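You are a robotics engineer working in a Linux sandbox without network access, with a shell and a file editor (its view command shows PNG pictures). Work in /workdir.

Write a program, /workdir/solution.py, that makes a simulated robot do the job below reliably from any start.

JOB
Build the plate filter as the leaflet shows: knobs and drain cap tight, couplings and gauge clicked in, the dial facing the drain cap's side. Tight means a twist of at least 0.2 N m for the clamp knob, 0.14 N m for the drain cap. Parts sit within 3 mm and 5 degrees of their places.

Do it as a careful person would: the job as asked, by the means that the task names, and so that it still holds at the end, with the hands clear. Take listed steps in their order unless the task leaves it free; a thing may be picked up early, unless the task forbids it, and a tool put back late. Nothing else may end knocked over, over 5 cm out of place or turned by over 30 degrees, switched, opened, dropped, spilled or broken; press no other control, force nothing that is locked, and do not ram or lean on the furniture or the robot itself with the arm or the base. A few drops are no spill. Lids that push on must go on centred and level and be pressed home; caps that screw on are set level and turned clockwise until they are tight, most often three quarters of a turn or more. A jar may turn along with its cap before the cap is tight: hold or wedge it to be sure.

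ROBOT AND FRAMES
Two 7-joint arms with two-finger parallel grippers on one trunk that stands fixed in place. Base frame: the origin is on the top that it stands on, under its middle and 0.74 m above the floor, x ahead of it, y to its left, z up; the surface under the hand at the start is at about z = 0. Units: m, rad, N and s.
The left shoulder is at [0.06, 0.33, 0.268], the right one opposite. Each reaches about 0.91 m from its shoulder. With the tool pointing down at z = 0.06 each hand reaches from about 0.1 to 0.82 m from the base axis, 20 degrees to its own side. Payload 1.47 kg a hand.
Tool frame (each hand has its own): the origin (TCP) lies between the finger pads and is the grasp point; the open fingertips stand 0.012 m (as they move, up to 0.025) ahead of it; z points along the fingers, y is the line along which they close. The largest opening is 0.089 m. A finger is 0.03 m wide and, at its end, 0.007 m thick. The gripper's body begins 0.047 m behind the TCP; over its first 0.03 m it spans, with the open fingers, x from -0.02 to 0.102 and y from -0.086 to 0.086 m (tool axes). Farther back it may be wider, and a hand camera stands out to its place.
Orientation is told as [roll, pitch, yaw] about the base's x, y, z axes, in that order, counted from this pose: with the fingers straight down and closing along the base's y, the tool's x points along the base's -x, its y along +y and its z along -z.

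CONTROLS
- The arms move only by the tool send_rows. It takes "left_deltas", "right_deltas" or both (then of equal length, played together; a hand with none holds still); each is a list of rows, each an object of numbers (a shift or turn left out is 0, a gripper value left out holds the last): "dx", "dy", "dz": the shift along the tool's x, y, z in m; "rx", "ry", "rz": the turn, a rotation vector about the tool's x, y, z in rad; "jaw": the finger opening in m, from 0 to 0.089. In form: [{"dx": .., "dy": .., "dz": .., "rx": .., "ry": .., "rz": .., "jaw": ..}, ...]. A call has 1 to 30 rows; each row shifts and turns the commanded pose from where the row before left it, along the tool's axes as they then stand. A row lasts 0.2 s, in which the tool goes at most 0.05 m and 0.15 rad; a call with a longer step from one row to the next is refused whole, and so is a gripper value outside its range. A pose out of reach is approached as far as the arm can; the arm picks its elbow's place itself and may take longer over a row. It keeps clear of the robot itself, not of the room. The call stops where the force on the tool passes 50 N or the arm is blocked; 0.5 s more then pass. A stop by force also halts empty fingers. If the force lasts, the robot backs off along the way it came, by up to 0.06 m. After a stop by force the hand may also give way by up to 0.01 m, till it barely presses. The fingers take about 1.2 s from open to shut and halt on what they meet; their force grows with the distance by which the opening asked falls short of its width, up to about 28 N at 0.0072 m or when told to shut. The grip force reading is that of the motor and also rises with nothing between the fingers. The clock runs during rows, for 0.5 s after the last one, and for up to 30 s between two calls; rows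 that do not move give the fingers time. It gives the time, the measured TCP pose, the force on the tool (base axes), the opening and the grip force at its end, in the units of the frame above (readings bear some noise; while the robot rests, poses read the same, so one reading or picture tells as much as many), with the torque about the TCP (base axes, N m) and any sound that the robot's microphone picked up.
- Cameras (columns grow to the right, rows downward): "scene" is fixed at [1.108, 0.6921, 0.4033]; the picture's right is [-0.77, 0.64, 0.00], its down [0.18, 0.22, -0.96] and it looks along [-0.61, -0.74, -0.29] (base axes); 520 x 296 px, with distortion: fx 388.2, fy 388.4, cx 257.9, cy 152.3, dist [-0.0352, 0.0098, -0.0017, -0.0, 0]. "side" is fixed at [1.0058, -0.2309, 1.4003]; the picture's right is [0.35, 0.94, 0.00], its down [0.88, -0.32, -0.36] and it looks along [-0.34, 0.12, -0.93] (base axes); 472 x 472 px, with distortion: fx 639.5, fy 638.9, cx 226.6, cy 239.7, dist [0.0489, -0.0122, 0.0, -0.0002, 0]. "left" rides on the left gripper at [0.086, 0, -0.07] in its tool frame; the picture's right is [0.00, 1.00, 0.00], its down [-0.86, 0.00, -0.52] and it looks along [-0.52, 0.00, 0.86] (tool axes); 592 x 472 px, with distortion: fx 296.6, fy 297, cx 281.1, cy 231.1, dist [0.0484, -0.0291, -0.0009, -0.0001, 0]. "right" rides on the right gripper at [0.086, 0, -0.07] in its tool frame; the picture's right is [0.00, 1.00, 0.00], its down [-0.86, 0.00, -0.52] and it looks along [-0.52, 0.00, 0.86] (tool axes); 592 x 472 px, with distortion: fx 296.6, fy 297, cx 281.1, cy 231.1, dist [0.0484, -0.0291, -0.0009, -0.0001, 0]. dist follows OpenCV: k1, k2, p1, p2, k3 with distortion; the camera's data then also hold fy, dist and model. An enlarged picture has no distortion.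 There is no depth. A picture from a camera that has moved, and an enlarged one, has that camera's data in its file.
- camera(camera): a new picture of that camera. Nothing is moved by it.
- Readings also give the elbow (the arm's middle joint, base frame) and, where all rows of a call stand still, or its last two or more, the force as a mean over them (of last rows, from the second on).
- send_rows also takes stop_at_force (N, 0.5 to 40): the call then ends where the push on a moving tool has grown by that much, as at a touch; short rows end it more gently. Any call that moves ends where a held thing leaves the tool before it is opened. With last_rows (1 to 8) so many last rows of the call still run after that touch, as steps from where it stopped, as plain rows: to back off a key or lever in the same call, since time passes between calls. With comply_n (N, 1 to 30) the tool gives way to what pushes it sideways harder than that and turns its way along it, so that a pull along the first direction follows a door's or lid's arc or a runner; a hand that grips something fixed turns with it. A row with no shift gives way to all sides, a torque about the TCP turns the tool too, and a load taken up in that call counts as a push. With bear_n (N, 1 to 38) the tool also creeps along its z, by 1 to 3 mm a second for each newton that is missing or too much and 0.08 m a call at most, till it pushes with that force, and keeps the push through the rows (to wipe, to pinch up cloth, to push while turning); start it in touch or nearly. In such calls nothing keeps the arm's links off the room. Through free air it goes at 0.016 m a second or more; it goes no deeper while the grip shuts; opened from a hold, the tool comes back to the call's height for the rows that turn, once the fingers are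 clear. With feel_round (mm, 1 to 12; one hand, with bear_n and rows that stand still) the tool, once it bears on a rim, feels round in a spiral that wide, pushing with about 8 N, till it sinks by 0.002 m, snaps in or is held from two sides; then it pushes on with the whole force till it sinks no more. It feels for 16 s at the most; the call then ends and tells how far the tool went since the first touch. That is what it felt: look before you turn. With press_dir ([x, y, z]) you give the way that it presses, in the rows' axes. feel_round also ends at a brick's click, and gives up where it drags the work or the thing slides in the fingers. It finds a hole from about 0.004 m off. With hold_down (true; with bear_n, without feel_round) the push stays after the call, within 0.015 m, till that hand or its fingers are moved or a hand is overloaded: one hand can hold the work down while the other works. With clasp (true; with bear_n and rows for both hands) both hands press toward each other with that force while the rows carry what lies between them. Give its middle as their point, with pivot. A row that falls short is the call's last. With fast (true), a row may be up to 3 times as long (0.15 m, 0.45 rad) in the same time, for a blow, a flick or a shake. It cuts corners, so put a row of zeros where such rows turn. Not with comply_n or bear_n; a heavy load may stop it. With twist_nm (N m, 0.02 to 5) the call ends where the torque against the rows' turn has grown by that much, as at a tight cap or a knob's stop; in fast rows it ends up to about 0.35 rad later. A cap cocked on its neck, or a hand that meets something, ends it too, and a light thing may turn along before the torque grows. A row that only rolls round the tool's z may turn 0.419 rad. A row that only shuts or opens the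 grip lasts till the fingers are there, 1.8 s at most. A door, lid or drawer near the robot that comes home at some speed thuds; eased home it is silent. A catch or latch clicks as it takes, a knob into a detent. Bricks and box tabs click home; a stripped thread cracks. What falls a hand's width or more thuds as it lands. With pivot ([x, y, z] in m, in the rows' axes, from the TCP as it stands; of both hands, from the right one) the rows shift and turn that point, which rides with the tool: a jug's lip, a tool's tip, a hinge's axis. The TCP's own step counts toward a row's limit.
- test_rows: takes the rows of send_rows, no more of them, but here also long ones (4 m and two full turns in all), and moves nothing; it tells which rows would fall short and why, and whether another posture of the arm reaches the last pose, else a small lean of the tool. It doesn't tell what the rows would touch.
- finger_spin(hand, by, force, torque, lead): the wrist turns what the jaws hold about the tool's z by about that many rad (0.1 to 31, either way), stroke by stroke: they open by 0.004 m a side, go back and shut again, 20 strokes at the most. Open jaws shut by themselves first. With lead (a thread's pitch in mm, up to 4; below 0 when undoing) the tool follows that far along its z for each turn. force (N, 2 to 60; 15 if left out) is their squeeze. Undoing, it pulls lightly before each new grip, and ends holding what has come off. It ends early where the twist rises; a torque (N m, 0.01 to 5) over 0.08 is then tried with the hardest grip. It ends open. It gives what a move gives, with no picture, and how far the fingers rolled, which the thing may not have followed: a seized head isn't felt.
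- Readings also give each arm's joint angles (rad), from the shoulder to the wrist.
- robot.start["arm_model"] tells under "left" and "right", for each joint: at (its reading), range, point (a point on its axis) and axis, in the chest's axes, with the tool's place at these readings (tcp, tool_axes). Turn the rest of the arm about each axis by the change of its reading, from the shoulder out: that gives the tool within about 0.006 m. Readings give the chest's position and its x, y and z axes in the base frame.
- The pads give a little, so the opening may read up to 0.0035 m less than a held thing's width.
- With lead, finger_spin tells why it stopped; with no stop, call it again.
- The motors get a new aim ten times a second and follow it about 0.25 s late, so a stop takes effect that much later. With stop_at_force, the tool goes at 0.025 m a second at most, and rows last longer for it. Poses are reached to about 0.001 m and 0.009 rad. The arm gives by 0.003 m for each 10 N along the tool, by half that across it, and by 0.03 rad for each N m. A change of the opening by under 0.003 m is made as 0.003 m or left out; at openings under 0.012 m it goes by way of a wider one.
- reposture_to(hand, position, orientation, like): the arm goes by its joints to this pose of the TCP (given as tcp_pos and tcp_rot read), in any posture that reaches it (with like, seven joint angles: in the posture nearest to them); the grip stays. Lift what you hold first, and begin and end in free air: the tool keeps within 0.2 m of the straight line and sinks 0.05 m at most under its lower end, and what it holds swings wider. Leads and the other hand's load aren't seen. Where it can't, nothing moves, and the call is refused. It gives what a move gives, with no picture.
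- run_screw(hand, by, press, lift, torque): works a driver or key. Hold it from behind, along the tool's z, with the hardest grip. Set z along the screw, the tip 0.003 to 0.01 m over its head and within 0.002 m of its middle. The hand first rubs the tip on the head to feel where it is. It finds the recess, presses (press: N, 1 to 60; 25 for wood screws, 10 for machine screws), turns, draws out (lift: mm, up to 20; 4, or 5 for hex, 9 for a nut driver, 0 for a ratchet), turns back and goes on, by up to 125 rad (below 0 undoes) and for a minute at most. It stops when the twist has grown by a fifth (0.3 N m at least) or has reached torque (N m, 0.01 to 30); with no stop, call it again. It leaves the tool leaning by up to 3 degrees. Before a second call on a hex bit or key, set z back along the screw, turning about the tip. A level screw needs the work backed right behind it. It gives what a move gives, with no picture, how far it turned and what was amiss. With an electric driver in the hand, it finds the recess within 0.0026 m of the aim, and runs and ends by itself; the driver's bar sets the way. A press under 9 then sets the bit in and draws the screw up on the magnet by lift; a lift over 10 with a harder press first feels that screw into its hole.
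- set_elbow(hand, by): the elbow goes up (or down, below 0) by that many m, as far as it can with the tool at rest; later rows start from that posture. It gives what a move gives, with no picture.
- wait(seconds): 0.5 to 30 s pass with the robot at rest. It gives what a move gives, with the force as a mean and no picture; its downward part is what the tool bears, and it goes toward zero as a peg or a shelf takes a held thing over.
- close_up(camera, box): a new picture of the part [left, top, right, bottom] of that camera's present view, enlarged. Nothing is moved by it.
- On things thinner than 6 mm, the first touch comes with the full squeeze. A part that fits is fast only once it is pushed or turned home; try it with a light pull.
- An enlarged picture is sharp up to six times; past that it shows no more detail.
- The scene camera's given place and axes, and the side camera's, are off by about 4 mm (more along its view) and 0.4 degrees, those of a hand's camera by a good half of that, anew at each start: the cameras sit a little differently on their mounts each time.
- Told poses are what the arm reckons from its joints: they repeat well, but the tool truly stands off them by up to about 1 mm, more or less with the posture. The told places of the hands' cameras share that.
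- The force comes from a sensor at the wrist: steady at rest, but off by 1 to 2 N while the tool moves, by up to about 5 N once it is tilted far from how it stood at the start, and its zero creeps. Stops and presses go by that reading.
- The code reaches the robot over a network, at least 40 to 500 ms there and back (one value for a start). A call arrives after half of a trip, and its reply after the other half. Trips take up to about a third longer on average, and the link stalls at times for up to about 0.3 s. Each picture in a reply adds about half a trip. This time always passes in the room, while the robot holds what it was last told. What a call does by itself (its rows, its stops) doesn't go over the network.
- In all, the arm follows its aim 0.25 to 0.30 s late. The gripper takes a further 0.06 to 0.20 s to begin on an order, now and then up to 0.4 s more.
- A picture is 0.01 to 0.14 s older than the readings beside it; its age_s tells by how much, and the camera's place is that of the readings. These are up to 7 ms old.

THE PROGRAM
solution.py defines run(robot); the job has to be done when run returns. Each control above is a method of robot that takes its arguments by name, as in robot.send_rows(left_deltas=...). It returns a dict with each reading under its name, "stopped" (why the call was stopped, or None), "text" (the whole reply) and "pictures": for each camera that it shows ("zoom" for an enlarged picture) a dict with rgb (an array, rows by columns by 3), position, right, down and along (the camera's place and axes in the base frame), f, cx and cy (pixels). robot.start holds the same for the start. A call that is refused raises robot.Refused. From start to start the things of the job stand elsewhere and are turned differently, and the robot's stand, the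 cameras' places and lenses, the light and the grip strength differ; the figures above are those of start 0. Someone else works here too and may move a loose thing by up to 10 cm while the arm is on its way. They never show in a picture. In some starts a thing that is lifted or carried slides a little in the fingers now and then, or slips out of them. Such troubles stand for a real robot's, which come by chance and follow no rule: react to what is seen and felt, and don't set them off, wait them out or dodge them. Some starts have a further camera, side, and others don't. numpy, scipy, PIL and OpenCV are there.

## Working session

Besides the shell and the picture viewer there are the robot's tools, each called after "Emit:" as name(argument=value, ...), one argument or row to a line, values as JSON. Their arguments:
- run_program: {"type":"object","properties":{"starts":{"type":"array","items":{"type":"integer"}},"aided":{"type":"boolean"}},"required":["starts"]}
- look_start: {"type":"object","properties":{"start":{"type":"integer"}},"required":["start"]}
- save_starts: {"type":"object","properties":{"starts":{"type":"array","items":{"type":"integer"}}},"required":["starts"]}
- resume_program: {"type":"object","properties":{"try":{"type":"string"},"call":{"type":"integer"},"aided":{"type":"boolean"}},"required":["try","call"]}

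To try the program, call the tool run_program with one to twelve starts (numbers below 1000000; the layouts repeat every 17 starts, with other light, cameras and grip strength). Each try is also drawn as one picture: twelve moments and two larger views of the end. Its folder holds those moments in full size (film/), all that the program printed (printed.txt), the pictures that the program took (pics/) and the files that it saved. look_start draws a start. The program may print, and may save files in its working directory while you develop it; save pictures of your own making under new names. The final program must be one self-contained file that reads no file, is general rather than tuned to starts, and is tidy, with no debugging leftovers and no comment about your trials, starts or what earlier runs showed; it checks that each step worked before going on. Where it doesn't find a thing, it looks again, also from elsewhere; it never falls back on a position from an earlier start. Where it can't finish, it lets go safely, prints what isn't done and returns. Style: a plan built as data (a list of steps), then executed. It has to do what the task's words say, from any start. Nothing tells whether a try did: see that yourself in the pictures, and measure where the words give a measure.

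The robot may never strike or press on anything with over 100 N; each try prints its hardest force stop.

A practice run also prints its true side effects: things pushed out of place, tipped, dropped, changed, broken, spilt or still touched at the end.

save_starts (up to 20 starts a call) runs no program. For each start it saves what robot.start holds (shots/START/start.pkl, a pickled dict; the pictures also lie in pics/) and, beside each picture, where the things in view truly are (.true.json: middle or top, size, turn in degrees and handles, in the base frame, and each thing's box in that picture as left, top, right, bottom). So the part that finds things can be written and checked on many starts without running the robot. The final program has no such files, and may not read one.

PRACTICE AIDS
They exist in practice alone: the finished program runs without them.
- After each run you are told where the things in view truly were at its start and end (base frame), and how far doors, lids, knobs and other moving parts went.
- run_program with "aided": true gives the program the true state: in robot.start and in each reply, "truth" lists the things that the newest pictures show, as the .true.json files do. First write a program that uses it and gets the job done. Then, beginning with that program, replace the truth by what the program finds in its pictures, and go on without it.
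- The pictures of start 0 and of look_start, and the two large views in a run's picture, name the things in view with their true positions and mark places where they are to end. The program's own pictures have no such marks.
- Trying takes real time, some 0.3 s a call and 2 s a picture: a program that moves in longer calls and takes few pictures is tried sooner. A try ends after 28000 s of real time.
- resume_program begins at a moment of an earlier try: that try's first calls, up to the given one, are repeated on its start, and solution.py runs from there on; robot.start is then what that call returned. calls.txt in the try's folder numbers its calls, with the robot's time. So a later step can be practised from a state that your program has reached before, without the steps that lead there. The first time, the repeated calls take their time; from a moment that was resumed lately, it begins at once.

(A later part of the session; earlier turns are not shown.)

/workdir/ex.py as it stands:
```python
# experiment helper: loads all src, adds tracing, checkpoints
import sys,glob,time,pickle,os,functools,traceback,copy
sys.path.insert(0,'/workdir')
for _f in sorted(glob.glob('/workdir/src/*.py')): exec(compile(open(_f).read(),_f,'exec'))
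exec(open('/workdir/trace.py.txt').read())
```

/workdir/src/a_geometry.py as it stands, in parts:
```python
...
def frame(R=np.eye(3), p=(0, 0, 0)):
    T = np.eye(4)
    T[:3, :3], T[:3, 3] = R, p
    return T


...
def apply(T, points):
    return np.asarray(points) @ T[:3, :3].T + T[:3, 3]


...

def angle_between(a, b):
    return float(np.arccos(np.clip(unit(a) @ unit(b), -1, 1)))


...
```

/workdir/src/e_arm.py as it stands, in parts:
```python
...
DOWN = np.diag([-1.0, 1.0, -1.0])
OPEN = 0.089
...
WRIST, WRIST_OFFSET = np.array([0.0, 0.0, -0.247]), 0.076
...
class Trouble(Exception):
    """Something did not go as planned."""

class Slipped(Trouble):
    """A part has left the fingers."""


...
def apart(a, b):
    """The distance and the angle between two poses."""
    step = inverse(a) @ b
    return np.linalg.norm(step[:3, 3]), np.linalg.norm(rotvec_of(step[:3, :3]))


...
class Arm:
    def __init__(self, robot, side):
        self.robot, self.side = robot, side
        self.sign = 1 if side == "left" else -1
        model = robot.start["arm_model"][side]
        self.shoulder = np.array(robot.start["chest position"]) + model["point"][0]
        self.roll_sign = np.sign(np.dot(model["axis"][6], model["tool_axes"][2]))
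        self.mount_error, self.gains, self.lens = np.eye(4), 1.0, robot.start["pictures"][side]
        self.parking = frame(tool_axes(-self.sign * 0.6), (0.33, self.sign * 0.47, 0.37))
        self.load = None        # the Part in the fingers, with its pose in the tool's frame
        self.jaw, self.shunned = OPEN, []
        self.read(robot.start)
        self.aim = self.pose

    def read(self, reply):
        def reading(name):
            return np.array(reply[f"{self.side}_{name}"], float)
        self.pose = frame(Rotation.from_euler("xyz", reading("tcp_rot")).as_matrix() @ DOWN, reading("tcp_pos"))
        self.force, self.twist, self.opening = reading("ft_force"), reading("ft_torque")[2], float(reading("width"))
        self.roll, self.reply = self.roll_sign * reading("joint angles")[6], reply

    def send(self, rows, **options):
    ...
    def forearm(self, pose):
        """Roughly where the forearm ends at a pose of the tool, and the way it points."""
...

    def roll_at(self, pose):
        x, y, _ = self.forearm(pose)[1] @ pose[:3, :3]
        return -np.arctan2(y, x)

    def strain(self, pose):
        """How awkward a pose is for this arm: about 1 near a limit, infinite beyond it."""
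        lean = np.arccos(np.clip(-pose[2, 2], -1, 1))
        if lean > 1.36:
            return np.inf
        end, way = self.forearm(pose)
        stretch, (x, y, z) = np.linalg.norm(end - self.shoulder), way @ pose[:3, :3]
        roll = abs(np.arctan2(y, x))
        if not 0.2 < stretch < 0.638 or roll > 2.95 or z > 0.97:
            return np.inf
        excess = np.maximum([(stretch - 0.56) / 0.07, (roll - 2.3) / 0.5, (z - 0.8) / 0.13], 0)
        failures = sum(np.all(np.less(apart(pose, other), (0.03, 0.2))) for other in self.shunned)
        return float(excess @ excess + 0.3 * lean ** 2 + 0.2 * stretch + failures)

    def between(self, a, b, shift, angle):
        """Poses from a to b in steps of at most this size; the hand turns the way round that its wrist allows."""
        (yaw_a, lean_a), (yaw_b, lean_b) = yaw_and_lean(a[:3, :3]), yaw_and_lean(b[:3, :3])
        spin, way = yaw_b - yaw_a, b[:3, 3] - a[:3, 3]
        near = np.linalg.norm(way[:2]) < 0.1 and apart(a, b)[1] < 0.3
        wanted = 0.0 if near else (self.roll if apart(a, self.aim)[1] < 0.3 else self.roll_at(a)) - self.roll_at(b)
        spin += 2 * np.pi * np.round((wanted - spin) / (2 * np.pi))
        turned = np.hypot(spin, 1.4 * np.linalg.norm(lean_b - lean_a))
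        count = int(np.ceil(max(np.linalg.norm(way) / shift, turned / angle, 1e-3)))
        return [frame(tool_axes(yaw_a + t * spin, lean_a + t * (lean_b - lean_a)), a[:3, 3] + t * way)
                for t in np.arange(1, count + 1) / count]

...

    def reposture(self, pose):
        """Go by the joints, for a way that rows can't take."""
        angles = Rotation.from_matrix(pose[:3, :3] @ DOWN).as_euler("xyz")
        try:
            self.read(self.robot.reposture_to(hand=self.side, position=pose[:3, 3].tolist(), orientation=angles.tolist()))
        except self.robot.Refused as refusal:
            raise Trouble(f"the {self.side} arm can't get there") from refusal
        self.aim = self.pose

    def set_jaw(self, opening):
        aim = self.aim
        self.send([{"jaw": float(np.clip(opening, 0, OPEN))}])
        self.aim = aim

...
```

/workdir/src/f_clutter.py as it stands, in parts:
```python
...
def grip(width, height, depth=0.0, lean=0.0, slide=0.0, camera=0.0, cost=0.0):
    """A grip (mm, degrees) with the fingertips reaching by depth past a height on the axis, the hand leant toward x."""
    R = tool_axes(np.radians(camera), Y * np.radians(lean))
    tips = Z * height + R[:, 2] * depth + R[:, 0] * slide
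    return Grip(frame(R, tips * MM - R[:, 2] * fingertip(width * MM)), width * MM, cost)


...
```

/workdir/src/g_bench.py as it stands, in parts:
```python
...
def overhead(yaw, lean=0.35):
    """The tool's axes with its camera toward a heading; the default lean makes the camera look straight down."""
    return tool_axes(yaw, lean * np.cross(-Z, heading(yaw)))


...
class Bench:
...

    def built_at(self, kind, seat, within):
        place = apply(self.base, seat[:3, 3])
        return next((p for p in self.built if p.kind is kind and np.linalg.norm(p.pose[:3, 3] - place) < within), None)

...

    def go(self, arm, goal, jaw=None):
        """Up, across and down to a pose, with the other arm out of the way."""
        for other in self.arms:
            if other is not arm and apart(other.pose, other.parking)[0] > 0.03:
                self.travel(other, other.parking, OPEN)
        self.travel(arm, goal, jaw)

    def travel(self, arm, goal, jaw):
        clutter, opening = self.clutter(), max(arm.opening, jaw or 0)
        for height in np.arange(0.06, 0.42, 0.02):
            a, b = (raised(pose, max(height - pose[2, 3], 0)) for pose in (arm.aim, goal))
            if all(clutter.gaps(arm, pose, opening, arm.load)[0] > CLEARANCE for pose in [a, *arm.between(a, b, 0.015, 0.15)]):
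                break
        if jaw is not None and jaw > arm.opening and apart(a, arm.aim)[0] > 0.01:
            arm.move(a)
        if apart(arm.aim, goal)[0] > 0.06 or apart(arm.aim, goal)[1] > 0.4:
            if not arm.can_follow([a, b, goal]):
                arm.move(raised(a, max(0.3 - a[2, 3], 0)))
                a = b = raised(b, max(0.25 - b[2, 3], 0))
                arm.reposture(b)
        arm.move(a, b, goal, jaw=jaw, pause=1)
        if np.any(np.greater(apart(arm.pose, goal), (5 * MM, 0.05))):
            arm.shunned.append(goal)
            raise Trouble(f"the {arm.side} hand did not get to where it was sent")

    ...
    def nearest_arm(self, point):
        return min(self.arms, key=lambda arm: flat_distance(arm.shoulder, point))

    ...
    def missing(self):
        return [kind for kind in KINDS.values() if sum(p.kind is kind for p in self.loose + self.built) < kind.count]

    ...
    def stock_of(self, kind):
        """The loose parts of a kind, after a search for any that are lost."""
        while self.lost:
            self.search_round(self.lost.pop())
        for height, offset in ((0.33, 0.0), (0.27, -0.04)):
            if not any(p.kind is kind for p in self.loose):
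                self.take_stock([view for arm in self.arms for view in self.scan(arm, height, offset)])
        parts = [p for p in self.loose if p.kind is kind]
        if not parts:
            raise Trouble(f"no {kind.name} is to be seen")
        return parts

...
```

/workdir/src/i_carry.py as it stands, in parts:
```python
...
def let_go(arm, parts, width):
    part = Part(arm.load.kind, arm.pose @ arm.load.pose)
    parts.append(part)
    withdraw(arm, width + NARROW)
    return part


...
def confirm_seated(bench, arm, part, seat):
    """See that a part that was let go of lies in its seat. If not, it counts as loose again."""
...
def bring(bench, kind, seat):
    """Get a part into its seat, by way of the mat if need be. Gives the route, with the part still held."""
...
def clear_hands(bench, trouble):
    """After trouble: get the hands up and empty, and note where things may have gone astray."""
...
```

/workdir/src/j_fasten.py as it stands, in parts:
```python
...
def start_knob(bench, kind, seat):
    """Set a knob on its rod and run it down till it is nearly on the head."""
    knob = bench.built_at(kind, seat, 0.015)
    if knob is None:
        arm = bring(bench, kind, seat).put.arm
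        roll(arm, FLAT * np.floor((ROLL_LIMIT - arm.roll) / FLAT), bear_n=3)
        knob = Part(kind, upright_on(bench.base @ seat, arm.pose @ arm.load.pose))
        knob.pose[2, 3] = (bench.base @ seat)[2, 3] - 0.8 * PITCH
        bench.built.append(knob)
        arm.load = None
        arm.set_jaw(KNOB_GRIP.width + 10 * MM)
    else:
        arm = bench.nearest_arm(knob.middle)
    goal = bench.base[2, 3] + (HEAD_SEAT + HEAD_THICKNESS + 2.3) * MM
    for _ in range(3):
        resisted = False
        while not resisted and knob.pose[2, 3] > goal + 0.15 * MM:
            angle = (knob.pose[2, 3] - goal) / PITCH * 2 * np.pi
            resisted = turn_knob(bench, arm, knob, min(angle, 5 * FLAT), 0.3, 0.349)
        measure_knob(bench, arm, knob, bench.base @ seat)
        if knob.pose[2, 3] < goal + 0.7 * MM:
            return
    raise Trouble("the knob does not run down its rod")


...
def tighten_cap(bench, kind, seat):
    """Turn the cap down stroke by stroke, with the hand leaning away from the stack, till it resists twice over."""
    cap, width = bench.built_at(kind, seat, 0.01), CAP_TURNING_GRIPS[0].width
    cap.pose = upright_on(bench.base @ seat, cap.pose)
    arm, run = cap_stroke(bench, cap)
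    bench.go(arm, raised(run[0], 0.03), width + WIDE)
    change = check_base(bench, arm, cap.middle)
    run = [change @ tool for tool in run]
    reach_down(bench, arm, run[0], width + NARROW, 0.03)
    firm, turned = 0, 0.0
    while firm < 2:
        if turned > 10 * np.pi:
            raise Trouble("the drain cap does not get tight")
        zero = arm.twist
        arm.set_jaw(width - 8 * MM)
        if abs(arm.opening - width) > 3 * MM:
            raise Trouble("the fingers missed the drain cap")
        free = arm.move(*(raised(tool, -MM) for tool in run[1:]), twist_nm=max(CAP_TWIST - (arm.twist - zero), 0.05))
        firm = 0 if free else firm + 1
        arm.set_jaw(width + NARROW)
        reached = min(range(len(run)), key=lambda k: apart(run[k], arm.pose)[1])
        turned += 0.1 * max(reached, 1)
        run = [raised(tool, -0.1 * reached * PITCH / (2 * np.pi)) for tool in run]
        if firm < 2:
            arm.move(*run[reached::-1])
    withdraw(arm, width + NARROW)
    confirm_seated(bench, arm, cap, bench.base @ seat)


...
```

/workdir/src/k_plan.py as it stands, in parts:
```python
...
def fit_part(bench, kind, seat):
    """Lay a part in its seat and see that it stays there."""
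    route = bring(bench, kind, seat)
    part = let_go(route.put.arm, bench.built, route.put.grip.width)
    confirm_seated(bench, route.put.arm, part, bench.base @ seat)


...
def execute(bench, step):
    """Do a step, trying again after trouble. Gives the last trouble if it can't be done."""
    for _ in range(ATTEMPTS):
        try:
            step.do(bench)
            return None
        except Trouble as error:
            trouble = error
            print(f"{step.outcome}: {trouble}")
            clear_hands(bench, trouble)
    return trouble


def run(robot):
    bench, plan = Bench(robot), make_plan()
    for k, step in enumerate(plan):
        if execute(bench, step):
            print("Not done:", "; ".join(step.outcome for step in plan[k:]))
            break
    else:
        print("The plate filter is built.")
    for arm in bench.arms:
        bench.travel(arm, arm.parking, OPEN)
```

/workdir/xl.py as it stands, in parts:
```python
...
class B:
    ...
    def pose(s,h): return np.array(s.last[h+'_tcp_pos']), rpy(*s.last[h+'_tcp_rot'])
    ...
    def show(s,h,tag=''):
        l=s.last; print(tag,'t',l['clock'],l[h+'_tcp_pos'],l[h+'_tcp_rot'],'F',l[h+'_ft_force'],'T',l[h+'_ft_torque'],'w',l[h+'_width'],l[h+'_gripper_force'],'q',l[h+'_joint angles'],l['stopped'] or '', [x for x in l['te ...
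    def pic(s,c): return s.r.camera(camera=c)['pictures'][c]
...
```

Emit:
resume_program(
  try="024_start0",
  call=126,
  aided=true,
)

```text
start 0: the program ran to its end; ended at 443 s after 384 calls; force stops 0; side effects: none; picture: runs/025_start0/film.png
truly, at the start (base frame, m): feed plate middle [0.535, -0.27, 0.021], turned 90.0 degrees; coarse pad middle [0.645, 0.23, 0.019], turned 90.0 degrees; drain plate middle [0.635, -0.415, 0.021], turned 90.0 degrees; coarse pad middle [0.565, 0.07, 0.019], turned 90.0 degrees; feed plate middle [0.435, -0.415, 0.021], turned 90.0 degrees; fine pad middle [0.645, 0.07, 0.019], turned 90.0 degrees; drain plate middle [0.635, -0.27, 0.021], turned 90.0 degrees; fine pad middle [0.565, 0.15, 0.019], turned 90.0 degrees; feed plate middle [0.535, -0.415, 0.021], turned 90.0 degrees; fine pad middle [0.645, 0.15, 0.019], turned 90.0 degrees; filter head middle [0.435, -0.27, 0.03], turned 90.0 degrees; clamp knob middle [0.709, 0.142, 0.015], turned 55.0 degrees; clamp knob middle [0.475, 0.163, 0.023], turned 49.0 degrees; inlet coupling middle [0.649, -0.007, 0.018], turned 124.0 degrees; outlet coupling middle [0.636, -0.074, 0.018], turned -36.0 degrees; drain cap middle [0.589, 0.289, 0.017], turned 161.0 degrees
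truly, at the end (base frame, m): feed plate middle [0.5, -0.081, 0.044], turned 90.0 degrees; coarse pad middle [0.5, -0.08, 0.063], turned -119.0 degrees; drain plate middle [0.635, -0.415, 0.021], turned 90.0 degrees; coarse pad middle [0.5, -0.08, 0.049], turned 178.0 degrees; feed plate middle [0.435, -0.415, 0.021], turned 90.0 degrees; fine pad middle [0.645, 0.07, 0.019], turned 90.0 degrees; drain plate middle [0.5, -0.08, 0.057], turned 90.0 degrees; fine pad middle [0.565, 0.15, 0.019], turned 90.0 degrees; feed plate middle [0.535, -0.415, 0.021], turned 90.0 degrees; fine pad middle [0.645, 0.15, 0.019], turned 90.0 degrees; filter head middle [0.435, -0.27, 0.03], turned 90.0 degrees; clamp knob middle [0.709, 0.142, 0.015], turned 55.0 degrees; clamp knob middle [0.475, 0.163, 0.023], turned 49.0 degrees; inlet coupling middle [0.646, -0.009, 0.018], turned -146.0 degrees; outlet coupling middle [0.634, -0.077, 0.018], turned -125.0 degrees; drain cap middle [0.589, 0.289, 0.017], turned 161.0 degrees
layer 2: coarse pad in its plate: the left hand did not get to where it was sent
layer 2: coarse pad in its plate: no coarse pad is to be seen
layer 2: coarse pad in its plate: no coarse pad is to be seen
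layer 2: coarse pad in its plate: no coarse pad is to be seen
layer 2: coarse pad in its plate: no coarse pad is to be seen
layer 2: coarse pad in its plate: no coarse pad is to be seen
```

```bash
cd /workdir; cut -c1-260 runs/025_start0/dbg.txt | head -50
```

```text
 126     0  121 === STEP 3 layer 2: drain plate on the rods
 126     0  121 ROUTE drain plate (634.9 -270.2 15.2|t1.8 y-0.2) pick r(634.1 -270.1 38.3|y1.568 l-0.004,-0.030) c0.10 r-1.3 o71 put r(500.1 -80.4 74.8|y1.568 l-0.000,-0.000) c0.22 r-0.9 o63 g0.00 cpu0.1
 135   154  131 examine drain plate 0.80 (634.4 -270.1 15.3|t0.3 y-0.1) d [-0.3  0.2  0.1] nv 2
 135   154  131 examine drain plate 0.80 (634.4 -270.1 15.3|t0.3 y-0.1) d [-0. -0. -0.] nv 2
 135   154  131 ROUTE drain plate (634.4 -270.1 15.3|t0.0 y-0.1) pick r(634.4 -270.1 38.4|y1.569 l-0.000,-0.000) c0.10 r-1.3 o71 put r(500.1 -80.4 74.8|y1.568 l-0.000,-0.000) c0.22 r-0.9 o63 g0.00 cpu0.0
 137   158  134 send9 {'stop_at_force': 4.5} r(633.8 -270.2 37.7|y1.575 l0.002,0.000) r-1.39 F[-0.1  0.   0.3] T0.0 w70.7 
 138   159  137 send1  r(633.9 -270.3 37.9|y1.575 l0.002,0.000) r-1.39 F[0.  0.1 0.5] T-0.01 w55.9 
 142   164  144 check_load 0.76 (498.5 -79.7 141.9|t0.1 y-0.1) d [-0.5  0.3  0.1] rot [-0.1 -0.1 -0. ]
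 143   164  145 check_base 0.79 (499.4 -79.6 7.5|t0.0 y-0.2) d [-0.7  0.7 -0.5] rot [-0.  0. -0.]
 147   173  156 send30 {'stop_at_force': 3.5} r(500.0 -80.1 75.1|y1.575 l0.002,0.000) r-0.94 F[-0.2  0.   1.1] T-0.01 w55.9 ['stopped in row 30 (right hand): FORCE']
 151   177  160 sight drain plate 0.73 (499.6 -79.6 53.0|t0.6 y-0.2) d [ 0.1 -0.1  0.4] nv 1
 151   177  160 === STEP 4 layer 2: coarse pad in its plate
 151   177  160 ROUTE coarse pad (645.6 229.4 16.2|t4.7 y-8.3) pick l(644.1 228.0 41.1|y-0.736 l0.053,-0.063) c0.10 r0.4 o61 put l(499.4 -79.6 87.3|y1.306 l-0.000,-0.000) c0.69 r-2.1 o53 g0.00 cpu0.1
 159   187  169 examine coarse pad 0.80 (645.3 229.0 16.4|t0.4 y-7.5) d [-0.1 -0.2  0.3] nv 2
 159   187  169 examine coarse pad 0.80 (645.3 229.0 16.4|t0.4 y-1.9) d [ 0.  -0.   0.1] nv 2
 159   187  169 ROUTE coarse pad (645.3 229.0 16.4|t0.0 y-7.5) pick l(645.3 229.0 41.4|y-1.309 l0.000,0.000) c0.10 r1.0 o61 put l(499.4 -79.6 87.3|y1.306 l-0.000,-0.000) c0.69 r-2.1 o53 g0.00 cpu0.1
 165   194  174 send9 {'stop_at_force': 4.5} l(644.5 229.1 41.1|y-1.304 l-0.005,0.004) r0.50 F[-0.1  0.1 -0.2] T0.02 w60.5 
 166   195  177 send1  l(644.5 229.1 41.2|y-1.304 l-0.005,0.004) r0.50 F[-0.4  0.3 -0.1] T0.02 w45.6 
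 170   202  187 check_load 0.84 (499.8 -80.9 83.0|t0.9 y-210.2) d [ 0.3  0.1 -0.2] rot [-0.4  0.1 -0. ]
 171   202  187 check_base 0.71 (499.9 -80.3 7.3|t0.0 y-0.1) d [ 0.5 -0.7 -0.7] rot [-0.   0.   0.1]
 175   208  195 send8 {'stop_at_force': 3.5} l(498.2 -80.8 86.9|y1.311 l0.011,-0.012) r-2.64 F[0.  0.  0.4] T0.03 w45.6 ['stopped in row 8 (left hand): FORCE']
 178   212  199 TROUBLE Trouble('the left hand did not get to where it was sent')
 181   214  200 TEST left hand would fall short: row 1, 2 (row 1: joint 1 at its end (1 is at the shoulder); short by 0.034 m and 0.105 rad; another posture of the arm reaches the last pose)
 183   217  203 REPOSTURE
 212   235  222 stock cpu0.0 fine pad 0.88 (565.2 149.2 15.3|t2.0 y-4.6); fine pad 0.82 (644.6 68.9 17.7|t1.4 y-1.8); feed plate 0.80 (534.5 -415.4 16.0|t1.0 y-0.1); fine pad 0.78 (645.4 149.0 15.3|t2.2 y2.4); feed plate 0.72 (433.7 -415.0 14.3|t2.7 y-0.3); dr
 244   257  243 stock cpu0.0 fine pad 0.88 (565.2 149.2 15.3|t2.0 y-4.6); fine pad 0.82 (644.6 68.9 17.7|t1.4 y-1.8); feed plate 0.80 (534.5 -415.4 16.0|t1.0 y-0.1); fine pad 0.78 (645.4 149.0 15.3|t2.2 y2.4); feed plate 0.72 (433.7 -415.0 14.3|t2.7 y-0.3); dr
 244   257  243 TROUBLE Trouble('no coarse pad is to be seen')
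 278   281  267 stock cpu0.0 fine pad 0.88 (565.2 149.2 15.3|t2.0 y-4.6); fine pad 0.82 (644.6 68.9 17.7|t1.4 y-1.8); feed plate 0.80 (534.5 -415.4 16.0|t1.0 y-0.1); fine pad 0.78 (645.4 149.0 15.3|t2.2 y2.4); feed plate 0.72 (433.7 -415.0 14.3|t2.7 y-0.3); dr
 310   304  292 stock cpu0.0 fine pad 0.88 (565.2 149.2 15.3|t2.0 y-4.6); fine pad 0.82 (644.6 68.9 17.7|t1.4 y-1.8); feed plate 0.80 (534.5 -415.4 16.0|t1.0 y-0.1); fine pad 0.78 (645.4 149.0 15.3|t2.2 y2.4); feed plate 0.72 (433.7 -415.0 14.3|t2.7 y-0.3); dr
 310   304  292 TROUBLE Trouble('no coarse pad is to be seen')
 344   328  318 stock cpu0.0 fine pad 0.88 (565.2 149.2 15.3|t2.0 y-4.6); fine pad 0.82 (644.6 68.9 17.7|t1.4 y-1.8); feed plate 0.80 (534.5 -415.4 16.0|t1.0 y-0.1); fine pad 0.78 (645.4 149.0 15.3|t2.2 y2.4); feed plate 0.72 (433.7 -415.0 14.3|t2.7 y-0.3); dr
 376   348  339 stock cpu0.0 fine pad 0.88 (565.2 149.2 15.3|t2.0 y-4.6); fine pad 0.82 (644.6 68.9 17.7|t1.4 y-1.8); feed plate 0.80 (534.5 -415.4 16.0|t1.0 y-0.1); fine pad 0.78 (645.4 149.0 15.3|t2.2 y2.4); feed plate 0.72 (433.7 -415.0 14.3|t2.7 y-0.3); dr
 376   348  339 TROUBLE Trouble('no coarse pad is to be seen')
 410   372  364 stock cpu0.0 fine pad 0.88 (565.2 149.2 15.3|t2.0 y-4.6); fine pad 0.82 (644.6 68.9 17.7|t1.4 y-1.8); feed plate 0.80 (534.5 -415.4 16.0|t1.0 y-0.1); fine pad 0.78 (645.4 149.0 15.3|t2.2 y2.4); feed plate 0.72 (433.7 -415.0 14.3|t2.7 y-0.3); dr
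 442   393  387 stock cpu0.0 fine pad 0.88 (565.2 149.2 15.3|t2.0 y-4.6); fine pad 0.82 (644.6 68.9 17.7|t1.4 y-1.8); feed plate 0.80 (534.5 -415.4 16.0|t1.0 y-0.1); fine pad 0.78 (645.4 149.0 15.3|t2.2 y2.4); feed plate 0.72 (433.7 -415.0 14.3|t2.7 y-0.3); dr
 442   393  387 TROUBLE Trouble('no coarse pad is to be seen')
 476   418  417 stock cpu0.0 fine pad 0.88 (565.2 149.2 15.3|t2.0 y-4.6); fine pad 0.82 (644.6 68.9 17.7|t1.4 y-1.8); feed plate 0.80 (534.5 -415.4 16.0|t1.0 y-0.1); fine pad 0.78 (645.4 149.0 15.3|t2.2 y2.4); feed plate 0.72 (433.7 -415.0 14.3|t2.7 y-0.3); dr
 508   441  443 stock cpu0.0 fine pad 0.88 (565.2 149.2 15.3|t2.0 y-4.6); fine pad 0.82 (644.6 68.9 17.7|t1.4 y-1.8); feed plate 0.80 (534.5 -415.4 16.0|t1.0 y-0.1); fine pad 0.78 (645.4 149.0 15.3|t2.2 y2.4); feed plate 0.72 (433.7 -415.0 14.3|t2.7 y-0.3); dr
 508   441  443 TROUBLE Trouble('no coarse pad is to be seen')
 510   443  444 GAVE UP
```

```bash
cd /workdir; cat > solution.py <<'EOF'
exec(open('/workdir/ex.py').read())
def run(robot):
    b=Bench(Counted(robot)); restore(b,pickle.load(open('/workdir/runs/024_start0/step01.pkl','rb')))
    L,R=b.arms
    def J(a,tag): P(tag,np.array(a.reply[a.side+'_joint angles']).round(2),np.array(a.reply[a.side+'_elbow']).round(2),'roll %.2f est %.2f'%(a.roll,a.roll_at(a.pose)))
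    def go(p,yaw,tag,lean=0):
        try: b.go(L,frame(overhead(yaw,lean),p))
        except Trouble as t: P(t)
        J(L,tag)
    J(L,'start')
    for k in range(2):
        b.travel(L,L.parking,OPEN); J(L,'park')
        go((0.6,0.2,0.15),0.5,'look',-0.3)
        go((0.64,0.23,0.07),-1.3,'pad')
        go((0.5,-0.08,0.2),1.3,'base')
    for by in (0.2,0.2):
        r=robot.set_elbow(hand='left',by=by); L.read(r); L.aim=L.pose; _S.clock=r['clock']; J(L,'elbow'); P(r['text'][:200])
    go((0.38,0.3,0.1),0.5,'gauge'); go((0.38,0.3,0.1),-2,'gauge')
    b.travel(L,L.parking,OPEN); J(L,'park')
    r=robot.set_elbow(hand='left',by=0.2); L.read(r); L.aim=L.pose; _S.clock=r['clock']; J(L,'elbow')
    angles = Rotation.from_matrix(L.pose[:3, :3] @ DOWN).as_euler("xyz")
    r=robot.reposture_to(hand='left',position=L.pose[:3,3].tolist(),orientation=angles.tolist(),like=[-0.4,-0.5,0,2.2,0,1.2,-0.9]); L.read(r); L.aim=L.pose; _S.clock=r['clock']; J(L,'repost')
    go((0.64,0.23,0.07),-1.3,'pad')
    go((0.5,-0.08,0.2),1.3,'base')
    go((0.5,-0.08,0.2),-2.6,'base')
    go((0.5,-0.08,0.2),1.3,'base')
    P(L.reply['text'])
EOF
```

```text
(no output)
```

Emit:
run_program(
  starts=[0],
  aided=true,
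)

```text
start 0: the program ran to its end; ended at 72 s after 36 calls; force stops 0; side effects: none; picture: runs/026_start0/film.png
truly, at the start (base frame, m): feed plate middle [0.535, -0.27, 0.021], turned 90.0 degrees; coarse pad middle [0.645, 0.23, 0.019], turned 90.0 degrees; drain plate middle [0.635, -0.415, 0.021], turned 90.0 degrees; coarse pad middle [0.565, 0.07, 0.019], turned 90.0 degrees; feed plate middle [0.435, -0.415, 0.021], turned 90.0 degrees; fine pad middle [0.645, 0.07, 0.019], turned 90.0 degrees; drain plate middle [0.635, -0.27, 0.021], turned 90.0 degrees; fine pad middle [0.565, 0.15, 0.019], turned 90.0 degrees; feed plate middle [0.535, -0.415, 0.021], turned 90.0 degrees; fine pad middle [0.645, 0.15, 0.019], turned 90.0 degrees; filter head middle [0.435, -0.27, 0.03], turned 90.0 degrees; clamp knob middle [0.709, 0.142, 0.015], turned 55.0 degrees; clamp knob middle [0.475, 0.163, 0.023], turned 49.0 degrees; inlet coupling middle [0.649, -0.007, 0.018], turned 124.0 degrees; outlet coupling middle [0.636, -0.074, 0.018], turned -36.0 degrees; drain cap middle [0.589, 0.289, 0.017], turned 161.0 degrees
truly, at the end (base frame, m): feed plate middle [0.535, -0.27, 0.021], turned 90.0 degrees; coarse pad middle [0.645, 0.23, 0.019], turned 90.0 degrees; drain plate middle [0.635, -0.415, 0.021], turned 90.0 degrees; coarse pad middle [0.565, 0.07, 0.019], turned 90.0 degrees; feed plate middle [0.435, -0.415, 0.021], turned 90.0 degrees; fine pad middle [0.645, 0.07, 0.019], turned 90.0 degrees; drain plate middle [0.635, -0.27, 0.021], turned 90.0 degrees; fine pad middle [0.565, 0.15, 0.019], turned 90.0 degrees; feed plate middle [0.535, -0.415, 0.021], turned 90.0 degrees; fine pad middle [0.645, 0.15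, 0.019], turned 90.0 degrees; filter head middle [0.435, -0.27, 0.03], turned 90.0 degrees; clamp knob middle [0.709, 0.142, 0.015], turned 55.0 degrees; clamp knob middle [0.475, 0.163, 0.023], turned 49.0 degrees; inlet coupling middle [0.649, -0.007, 0.018], turned 124.0 degrees; outlet coupling middle [0.636, -0.074, 0.018], turned -36.0 degrees; drain cap middle [0.589, 0.289, 0.017], turned 161.0 degrees
```

```bash
cd /workdir; cut -c1-260 runs/026_start0/dbg.txt | head -60
```

```text
   0     0    0 start [ 0.69 -0.23 -0.24  2.16 -0.06  1.21 -2.67] [0.05 0.35 0.56] roll 2.67 est 2.59
   2     4    3 park [-0.09 -0.6  -0.26  2.15 -0.15  1.58 -0.91] [-0.06  0.33  0.54] roll 0.91 est 0.91
   6    12    9 look [0.11 0.55 0.06 1.49 0.16 1.34 0.62] [0.26 0.3  0.49] roll -0.62 est -0.72
   8    17   12 pad [-0.07  0.6   0.29  1.71 -0.2   0.86 -1.  ] [0.27 0.33 0.48] roll 1.00 est 1.02
  10    22   16 base [ 0.74  0.47  0.01  1.49 -0.01  1.18  2.06] [0.19 0.21 0.5 ] roll -2.06 est -2.12
  12    25   18 park [ 0.51 -0.77 -0.6   2.12 -0.41  1.68 -0.6 ] [-0.08  0.44  0.51] roll 0.60 est 0.91
  14    28   21 look [ 0.58  0.63 -0.57  1.46  0.48  1.43  0.42] [0.25 0.24 0.48] roll -0.42 est -0.72
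  16    32   23 pad [ 0.42  0.6  -0.29  1.71  0.22  0.86 -1.27] [0.26 0.26 0.48] roll 1.27 est 1.02
  18    36   26 base [ 1.28  0.56 -0.7   1.5   0.37  1.22  1.83] [0.15 0.16 0.5 ] roll -1.83 est -2.12
  18    38   27 elbow [ 1.18  0.52 -0.55  1.5   0.28  1.2   1.88] [0.16 0.17 0.5 ] roll -1.88 est -2.12
  18    38   27 clock: 37.7
left_tcp_pos: [0.4987, -0.0795, 0.1996]
left_tcp_rot: [0.004, 0.0, -1.843]
left_ft_force: [0.0, -0.2, -0.1]
left_ft_torque: [0.02, 0.01, 0.0]
left_width: 0.0888
left_gripper_force: 0.0
lef
  18    39   28 elbow [ 0.92  0.47 -0.22  1.5   0.11  1.18  1.99] [0.18 0.19 0.51] roll -1.99 est -2.12
  18    39   28 clock: 38.8
left_tcp_pos: [0.4986, -0.0796, 0.1996]
left_tcp_rot: [0.004, 0.0, -1.843]
left_ft_force: [-0.2, -0.1, -0.3]
left_ft_torque: [0.01, -0.02, 0.0]
left_width: 0.0888
left_gripper_force: 0.0
l
  20    42   30 gauge [ 0.55 -0.31 -0.48  2.74 -0.23  0.7   0.76] [0.03 0.38 0.56] roll -0.76 est -0.78
  22    46   33 gauge [ 1.   -0.46 -0.96  2.71 -0.54  0.78 -1.51] [0.04 0.44 0.54] roll 1.51 est 1.73
  24    49   35 park [ 0.39 -0.72 -0.55  2.13 -0.35  1.66 -0.67] [-0.08  0.42  0.52] roll 0.67 est 0.90
  24    50   36 elbow [-0.23 -0.58 -0.16  2.15 -0.1   1.57 -0.97] [-0.06  0.31  0.54] roll 0.97 est 0.90
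  24    52   37 repost [-0.45 -0.57 -0.01  2.15 -0.01  1.56 -1.07] [-0.04  0.28  0.54] roll 1.07 est 0.91
  26    54   39 pad [-0.06  0.6   0.27  1.7  -0.2   0.87 -1.  ] [0.27 0.33 0.48] roll 1.00 est 1.01
  28    59   42 base [ 0.75  0.47  0.    1.5  -0.    1.18  2.05] [0.19 0.21 0.51] roll -2.05 est -2.12
  30    66   46 base [ 0.26  0.55  0.65  1.48 -0.35  1.22 -1.64] [0.24 0.25 0.49] roll 1.64 est 1.79
  32    72   50 base [ 0.74  0.47  0.02  1.49 -0.    1.18  2.06] [0.19 0.21 0.51] roll -2.06 est -2.12
  32    72   50 clock: 72.4
left_tcp_pos: [0.5002, -0.0796, 0.1998]
left_tcp_rot: [0.0, -0.002, -1.838]
left_ft_force: [-0.2, -0.2, -0.2]
left_ft_torque: [0.02, -0.02, 0.01]
left_width: 0.0888
left_gripper_force: 0.1
left_joint angles: [0.737, 0.469, 0.016, 1.494, -0.005, 1.178, 2.056]
left_elbow: [0.192, 0.209, 0.506]
right_tcp_pos: [0.3296, -0.4699, 0.3698]
right_tcp_rot: [0.0, 0.005, -2.543]
right_ft_force: [-0.1, 0.1, 0.1]
right_ft_torque: [-0.02, -0.02, 0.0]
right_width: 0.0888
right_gripper_force: 0.2
right_joint angles: [0.403, -0.738, -0.552, 2.138, -0.36, 1.653, -0.656]
right_elbow: [-0.0801, -0.4201, 0.5149]
left joints allow a turn about the tool's z of: [5.585, -1.047]
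chest position: [-0.0, -0.0002, 0.2678]
chest axes: [[1.0, 0.0, 0.0], [0.0, 1.0, 0.0], [0.0, 0.0, 1.0]]
```

```bash
cd /workdir; python - <<'EOF'
p='src/e_arm.py'; s=open(p).read()
s=s.replace('''class Slipped(Trouble):''','''class Hopeless(Trouble):
    """Trying again would not help."""


class Slipped(Trouble):''')
s=s.replace('''        self.roll_sign = np.sign(np.dot(model["axis"][6], model["tool_axes"][2]))
''','''        self.swing_sign, self.roll_sign = np.sign([model["axis"][0][2], np.dot(model["axis"][6], model["tool_axes"][2])])
''')
s=s.replace('''        self.roll, self.reply = self.roll_sign * reading("joint angles")[6], reply
''','''        self.joints, self.reply = reading("joint angles"), reply
        self.roll = self.roll_sign * self.joints[6]
        x, y, _ = self.forearm(self.pose)[1] @ self.pose[:3, :3]
        self.roll_bias = self.roll + np.arctan2(y, x)
''')
a=s.index("    def roll_at("); b=s.index("    def strain(")
s=s[:a]+'''    def roll_at(self, pose, way=None):
        """The angle of the last joint at a pose; close to the present one, its reading is the guide."""
        x, y, _ = (self.forearm(pose)[1] if way is None else way) @ pose[:3, :3]
        close = np.linalg.norm(pose[:3, 3] - self.pose[:3, 3]) < 0.17 and pose[:3, 2] @ self.pose[:3, 2] > 0.85
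        return wrapped(close * self.roll_bias - np.arctan2(y, x))

'''+s[b:]
s=s.replace('''        stretch, (x, y, z) = np.linalg.norm(end - self.shoulder), way @ pose[:3, :3]
        roll = abs(np.arctan2(y, x))
        if not 0.2 < stretch < 0.638 or roll > 2.95 or z > 0.97:''','''        stretch, roll, straight = np.linalg.norm(end - self.shoulder), abs(self.roll_at(pose, way)), way @ pose[:3, 2]
        if not 0.2 < stretch < 0.638 or roll > 2.9 or straight > 0.97:''')
s=s.replace("(roll - 2.3) / 0.5, (z - 0.8) / 0.13]","(roll - 2.1) / 0.6, (straight - 0.8) / 0.13]")
s=s.replace("(self.roll if apart(a, self.aim)[1] < 0.3 else self.roll_at(a)) - self.roll_at(b)","self.roll_at(a) - self.roll_at(b)")
a=s.index("    def reposture("); b=s.index("    def set_jaw(")
s=s[:a]+'''    def reposture(self, pose):
        """Go by the joints, into the posture with the elbow on top: rows let it drift to one side."""
        angles = Rotation.from_matrix(pose[:3, :3] @ DOWN).as_euler("xyz")
        swing_angle = self.swing_sign * np.arctan2(*(apply(pose, WRIST) - self.shoulder)[1::-1])
        like = [float(q) for q in (swing_angle, 0, 0, 1.9, 0, 1.3, self.roll_sign * self.roll_at(pose))]
        try:
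            self.read(self.robot.reposture_to(hand=self.side, position=pose[:3, 3].tolist(), orientation=angles.tolist(), like=like))
        except self.robot.Refused as refusal:
            self.shunned.append(pose)
            raise Trouble(f"the {self.side} arm can't get there") from refusal
        self.aim = self.pose

'''+s[b:]
open(p,'w').write(s)
p='src/a_geometry.py'; s=open(p).read()
s=s.replace('''def angle_between''','''def wrapped(angle):
    return (angle + np.pi) % (2 * np.pi) - np.pi


def angle_between''')
open(p,'w').write(s)
p='src/g_bench.py'; s=open(p).read()
a=s.index("    def go(self"); b=s.index("    def travel(")
s=s[:a]+'''    def park(self, arm):
        if apart(arm.pose, arm.parking)[0] > 0.03:
            self.travel(arm, arm.parking, OPEN)
        if abs(arm.joints[2]) > 0.3:
            arm.reposture(arm.parking)

    def go(self, arm, goal, jaw=None):
        """Up, across and down to a pose, with the other arm out of the way."""
        for each in self.arms:
            if each is not arm or abs(arm.joints[2]) > 1.0 and not arm.load and apart(arm.pose, goal)[0] > 0.14:
                self.park(each)
        self.travel(arm, goal, jaw)

'''+s[b:]
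s=s.replace('''raise Trouble(f"no {kind.name} is to be seen")''','''raise Hopeless(f"no {kind.name} is to be seen")''')
s=s.replace('''    def built_at(self, kind, seat, within):
        place = apply(self.base, seat[:3, 3])
''','''    def built_at(self, kind, seat):
        """The part that has been put in a seat, if any."""
        place, within = apply(self.base, seat[:3, 3]), (0.01 if kind.family in ("plate", "pad") else 0.02)
''')
open(p,'w').write(s)
p='src/j_fasten.py'; s=open(p).read()
s=s.replace("bench.built_at(kind, seat, 0.015)","bench.built_at(kind, seat)").replace("bench.built_at(kind, seat, 0.01)","bench.built_at(kind, seat)")
open(p,'w').write(s)
p='src/k_plan.py'; s=open(p).read()
s=s.replace('''    route = bring(bench, kind, seat)
    part = let_go(route.put.arm, bench.built, route.put.grip.width)
    confirm_seated(bench, route.put.arm, part, bench.base @ seat)
''','''    arm, part = bench.nearest_arm(apply(bench.base, seat[:3, 3])), bench.built_at(kind, seat)
    if part is None:
        put = bring(bench, kind, seat).put
        arm, part = put.arm, let_go(put.arm, bench.built, put.grip.width)
    confirm_seated(bench, arm, part, bench.base @ seat)
''')
s=s.replace('''            clear_hands(bench, trouble)
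''','''            clear_hands(bench, trouble)
            if isinstance(trouble, Hopeless):
                break
''')
s=s.replace("        bench.travel(arm, arm.parking, OPEN)","        bench.park(arm)")
open(p,'w').write(s)
s=open('trace.py.txt').read()
s=s.replace("""r{a.roll:.2f} F""","""r{a.roll:.2f} q3 {a.joints[2]:.1f} F""").replace("            if n=='reposture_to': P('REPOSTURE')\n","            if n=='reposture_to' and abs(abs(k['position'][1])-0.47)>0.001: P('REPOSTURE')\n")
s=s.replace("""'; '.join('%s %.2f %s'%(p.kind.name,p.score,fp(p.pose)) for p in b.loose),'MISSING',[k.name for k in b.missing()])""","""'MISSING',[k.name for k in b.missing()],'; '.join('%s %.2f %s'%(p.kind.name,p.score,fp(p.pose)) for p in b.loose))""")
open('trace.py.txt','w').write(s)
EOF
cat > solution.py <<'EOF'
exec(open('/workdir/ex.py').read())
def run(robot):
    drive(robot,range(3,18),'024_start0/step03.pkl')
EOF
```

```text
(no output)
```

Emit:
resume_program(
  try="024_start0",
  call=126,
  aided=true,
)

```text
start 0: the program ran to its end; ended at 2053 s after 1413 calls; force stops 0; side effects: none; picture: runs/027_start0/film.png
truly, at the start (base frame, m): feed plate middle [0.535, -0.27, 0.021], turned 90.0 degrees; coarse pad middle [0.645, 0.23, 0.019], turned 90.0 degrees; drain plate middle [0.635, -0.415, 0.021], turned 90.0 degrees; coarse pad middle [0.565, 0.07, 0.019], turned 90.0 degrees; feed plate middle [0.435, -0.415, 0.021], turned 90.0 degrees; fine pad middle [0.645, 0.07, 0.019], turned 90.0 degrees; drain plate middle [0.635, -0.27, 0.021], turned 90.0 degrees; fine pad middle [0.565, 0.15, 0.019], turned 90.0 degrees; feed plate middle [0.535, -0.415, 0.021], turned 90.0 degrees; fine pad middle [0.645, 0.15, 0.019], turned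 90.0 degrees; filter head middle [0.435, -0.27, 0.03], turned 90.0 degrees; clamp knob middle [0.709, 0.142, 0.015], turned 55.0 degrees; clamp knob middle [0.475, 0.163, 0.023], turned 49.0 degrees; inlet coupling middle [0.649, -0.007, 0.018], turned 124.0 degrees; outlet coupling middle [0.636, -0.074, 0.018], turned -36.0 degrees; drain cap middle [0.589, 0.289, 0.017], turned 161.0 degrees
truly, at the end (base frame, m): feed plate middle [0.501, -0.08, 0.044], turned 90.0 degrees; coarse pad middle [0.501, -0.081, 0.063], turned -15.0 degrees; drain plate middle [0.501, -0.08, 0.085], turned 90.0 degrees; coarse pad middle [0.5, -0.08, 0.049], turned 178.0 degrees; feed plate middle [0.5, -0.08, 0.099], turned 90.0 degrees; fine pad middle [0.5, -0.081, 0.105], turned -15.0 degrees; drain plate middle [0.501, -0.081, 0.057], turned 90.0 degrees; fine pad middle [0.501, -0.08, 0.077], turned 0.0 degrees; feed plate middle [0.5, -0.08, 0.071], turned 90.0 degrees; fine pad middle [0.5, -0.08, 0.091], turned 150.0 degrees; filter head middle [0.501, -0.08, 0.122], turned 90.0 degrees; clamp knob middle [0.5, -0.038, 0.136], turned -67.0 degrees; clamp knob middle [0.5, -0.122, 0.136], turned -75.0 degrees; inlet coupling middle [0.409, -0.01, 0.018], turned 15.0 degrees; outlet coupling middle [0.634, -0.077, 0.018], turned -125.0 degrees; drain cap middle [0.566, -0.08, 0.038], turned 136.0 degrees
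layer 4: fine pad in its plate: the left hand did not get to where it was sent
drain cap on the drain: the right hand did not get to where it was sent
red coupling in its port: the red coupling would not go down into place
red coupling in its port: the red coupling would not go down into place
red coupling in its port: the red coupling would not go down into place
red coupling in its port: the red coupling would not go down into place
red coupling in its port: the red coupling would not go down into place
red coupling in its port: the red coupling would not go down into place
```

```bash
cd /workdir; grep -n "=== STEP\|TROUBLE\|TEST\|REPOST" runs/027_start0/dbg.txt | cut -c1-220; awk '/STEP 11/,/STEP 13/' runs/027_start0/dbg.txt | cut -c1-230
```

```text
1: 126     0    0 === STEP 3 layer 2: drain plate on the rods
12: 153   181   39 === STEP 4 layer 2: coarse pad in its plate
23: 181   215   74 === STEP 5 layer 3: feed plate on the rods
34: 206   249  113 === STEP 6 layer 3: fine pad in its plate
45: 234   286  149 === STEP 7 layer 4: drain plate on the rods
56: 259   320  188 === STEP 8 layer 4: fine pad in its plate
58: 263   327  194 TROUBLE Trouble('the left hand did not get to where it was sent')
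69: 291   358  228 === STEP 9 layer 5: feed plate on the rods
80: 317   394  271 === STEP 10 layer 5: fine pad in its plate
91: 345   428  315 === STEP 11 head on the stack
102: 372   461  358 === STEP 12 first knob on its rod
126: 438   570  533 === STEP 13 second knob on its rod
150: 507   692  717 === STEP 14 knobs tight
219: 725  1013 1191 === STEP 15 drain cap on the drain
221: 727  1017 1194 TROUBLE Trouble('the right hand did not get to where it was sent')
249: 771  1067 1276 === STEP 16 drain cap tight
277: 834  1197 1532 === STEP 17 red coupling in its port
347: 943  1313 1798 TROUBLE Trouble('the red coupling would not go down into place')
400:1058  1454 2105 TROUBLE Trouble('the red coupling would not go down into place')
462:1168  1588 2429 TROUBLE Trouble('the red coupling would not go down into place')
532:1304  1768 2879 TROUBLE Trouble('the red coupling would not go down into place')
585:1421  1908 3270 TROUBLE Trouble('the red coupling would not go down into place')
638:1533  2040 3659 TROUBLE Trouble('the red coupling would not go down into place')
 345   428  315 === STEP 11 head on the stack
 345   428  316 ROUTE head (433.9 -269.8 13.3|t0.8 y-0.2) pick r(434.2 -269.9 37.4|y1.568 l0.002,0.015) c0.07 r-1.2 o71 put r(499.7 -80.9 131.8|y1.573 l-0.000,-0.000) c0.09 r-0.9 o63 g0.00 cpu0.1
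 353   439  327 examine head 0.70 (434.4 -270.2 15.2|t0.1 y-0.1) d [ 0.4 -0.4  1.9] nv 2
 353   439  327 examine head 0.70 (434.4 -270.2 15.2|t0.1 y-0.1) d [ 0.  0. -0.] nv 2
 353   439  327 ROUTE head (434.4 -270.2 15.2|t0.0 y-0.1) pick r(434.4 -270.2 39.3|y1.569 l-0.000,-0.000) c0.08 r-1.4 o71 put r(499.7 -80.9 131.8|y1.573 l-0.000,-0.000) c0.09 r-0.9 o63 g0.00 cpu0.1
 358   445  333 send9 {'stop_at_force': 4.5} r(434.6 -269.8 38.5|y1.573 l0.003,-0.003) r-1.35 q3 0.4 F[0.2 0.2 0.3] T-0.01 w70.7 
 359   447  338 send1  r(434.7 -269.9 38.7|y1.573 l0.003,-0.005) r-1.35 q3 0.4 F[0.7 0.4 0.3] T0.01 w55.9 
 363   452  345 check_load 0.70 (498.9 -81.1 142.2|t0.3 y-0.1) d [-0.5  0.   0.2] rot [-0.1 -0.  -0. ]
 364   452  346 check_base 0.79 (499.5 -80.0 7.5|t0.0 y-0.2) d [-0.2  1.  -0.5] rot [-0.   0.  -0.3]
 368   458  353 send12 {'stop_at_force': 3.5} r(500.6 -80.0 130.7|y1.573 l0.010,-0.005) r-0.90 q3 0.7 F[ 0.2  0.2 -4.2] T-0.01 w55.9 
 372   461  358 sight head 0.59 (500.2 -80.2 106.6|t0.6 y-0.2) d [ 0.1  0.1 -0.8] nv 1
 372   461  358 === STEP 12 first knob on its rod
 372   461  358 ROUTE knob (475.0 163.0 8.0|t0.0 y17.2) pick l(475.0 163.0 49.1|y0.300 l-0.000,-0.000) c0.07 r-0.9 o42 put l(499.4 -122.0 171.6|y1.044 l-0.000,-0.000) c0.21 r-1.9 o34 g0.00 cpu0.1
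 380   470  368 examine knob 0.61 (474.6 162.5 7.7|t0.6 y19.3) d [-0.2 -0.5 -0.3] nv 2
 380   470  368 examine knob 0.61 (474.6 162.5 7.7|t0.6 y19.3) d [ 0. -0. -0.] nv 2
 380   470  368 ROUTE knob (474.6 162.5 7.7|t0.0 y19.3) pick l(474.6 162.5 48.9|y0.337 l0.000,0.000) c0.07 r-0.8 o42 put l(499.4 -122.0 171.6|y1.044 l-0.000,-0.000) c0.21 r-1.9 o34 g0.00 cpu0.0
 385   477  373 send9 {'stop_at_force': 4.5} l(473.9 162.5 48.8|y0.334 l-0.000,0.007) r-0.89 q3 0.5 F[ 0.1  1.  -0.8] T0.0 w42.9 
 386   478  377 send1  l(474.0 162.5 49.0|y0.334 l-0.000,0.007) r-0.89 q3 0.5 F[ 0.2  1.  -0.7] T0.0 w27.5 
 390   483  384 check_load 0.76 (499.7 -121.6 152.7|t0.3 y59.8) d [ 0.  -0.  -0.1] rot [-0.2  0.1 -0. ]
 391   483  385 check_base 0.74 (499.9 -80.4 7.3|t0.0 y-0.1) d [ 0.4 -0.4 -0.7] rot [-0.   0.   0.1]
 395   488  392 send8 {'stop_at_force': 3.5} l(499.5 -123.2 172.0|y1.049 l-0.001,0.009) r-2.04 q3 0.5 F[-0.3  0.5 -0.2] T0.0 w27.5 ['stopped in row 8 (left hand): FORCE']
 396   491  403 send13 {'bear_n': 3} l(500.4 -122.6 171.0|y3.140 l-0.000,-0.000) r1.94 q3 1.1 F[2.3 0.7 2.2] T0.04 w27.5 
 402   500  413 send1  l(499.7 -122.2 171.4|y1.054 l0.001,-0.003) r-2.00 q3 0.4 F[-0.2  1.1 -0.8] T-0.01 w27.5 
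 403   504  425 send14 {'twist_nm': np.float64(0.3)} l(499.2 -122.4 170.5|y2.584 l-0.000,-0.000) r2.46 q3 1.2 F[ 0.2  0.4 -2.8] T-0.03 w27.5 
 409   514  435 send1  l(499.8 -122.6 169.6|y0.496 l-0.002,-0.001) r-1.48 q3 0.5 F[ 0.   0.6 -0.4] T-0.01 w27.5 
 410   517  444 send13 {'twist_nm': np.float64(0.32)} l(499.8 -122.3 169.1|y2.549 l-0.000,-0.000) r2.49 q3 1.2 F[-0.5  1.  -0.8] T0.01 w27.5 
 416   526  455 send1  l(499.8 -121.6 169.1|y1.491 l0.003,0.005) r-2.42 q3 0.4 F[-0.5  0.9 -0.8] T0.02 w27.5 
 417   530  467 send15 {'twist_nm': np.float64(0.27999999999999997)} l(499.0 -122.0 168.0|y2.601 l0.001,0.005) r2.45 q3 1.2 F[-3.9  1.5 -0.9] T0.03 w27.5 
 421   537  475 send1  l(499.8 -122.4 167.8|y0.508 l0.003,0.001) r-1.49 q3 0.5 F[ 0.1  0.9 -0.4] T0.0 w27.5 
 422   541  486 send13 {'twist_nm': np.float64(0.3)} l(499.6 -122.2 166.6|y2.564 l-0.003,0.002) r2.48 q3 1.2 F[-0.4 -0.1 -0.6] T-0.03 w27.5 
 425   549  496 send1  l(499.7 -121.8 167.3|y1.515 l0.000,0.002) r-2.44 q3 0.4 F[ 0.   1.4 -0.6] T0.01 w27.5 
 426   552  507 send15 {'twist_nm': np.float64(0.29)} l(499.1 -122.0 166.6|y2.606 l-0.000,0.004) r2.44 q3 1.2 F[-4.3  1.3 -0.5] T0.03 w27.5 
 432   562  519 send1  l(500.2 -121.9 165.2|y0.514 l-0.002,0.001) r-1.49 q3 0.5 F[-0.2  1.4 -0.3] T0.0 w27.5 
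 433   565  528 send12 {'twist_nm': np.float64(0.3)} l(499.3 -122.2 164.7|y2.725 l0.003,0.003) r2.33 q3 1.2 F[-2.9  3.2 -0.7] T0.03 w27.5 
 438   570  533 sight knob 0.68 (500.3 -122.4 124.1|t0.2 y35.7) d [ 0.5 -0.   0.1] nv 1
 438   570  533 === STEP 13 second knob on its rod
```

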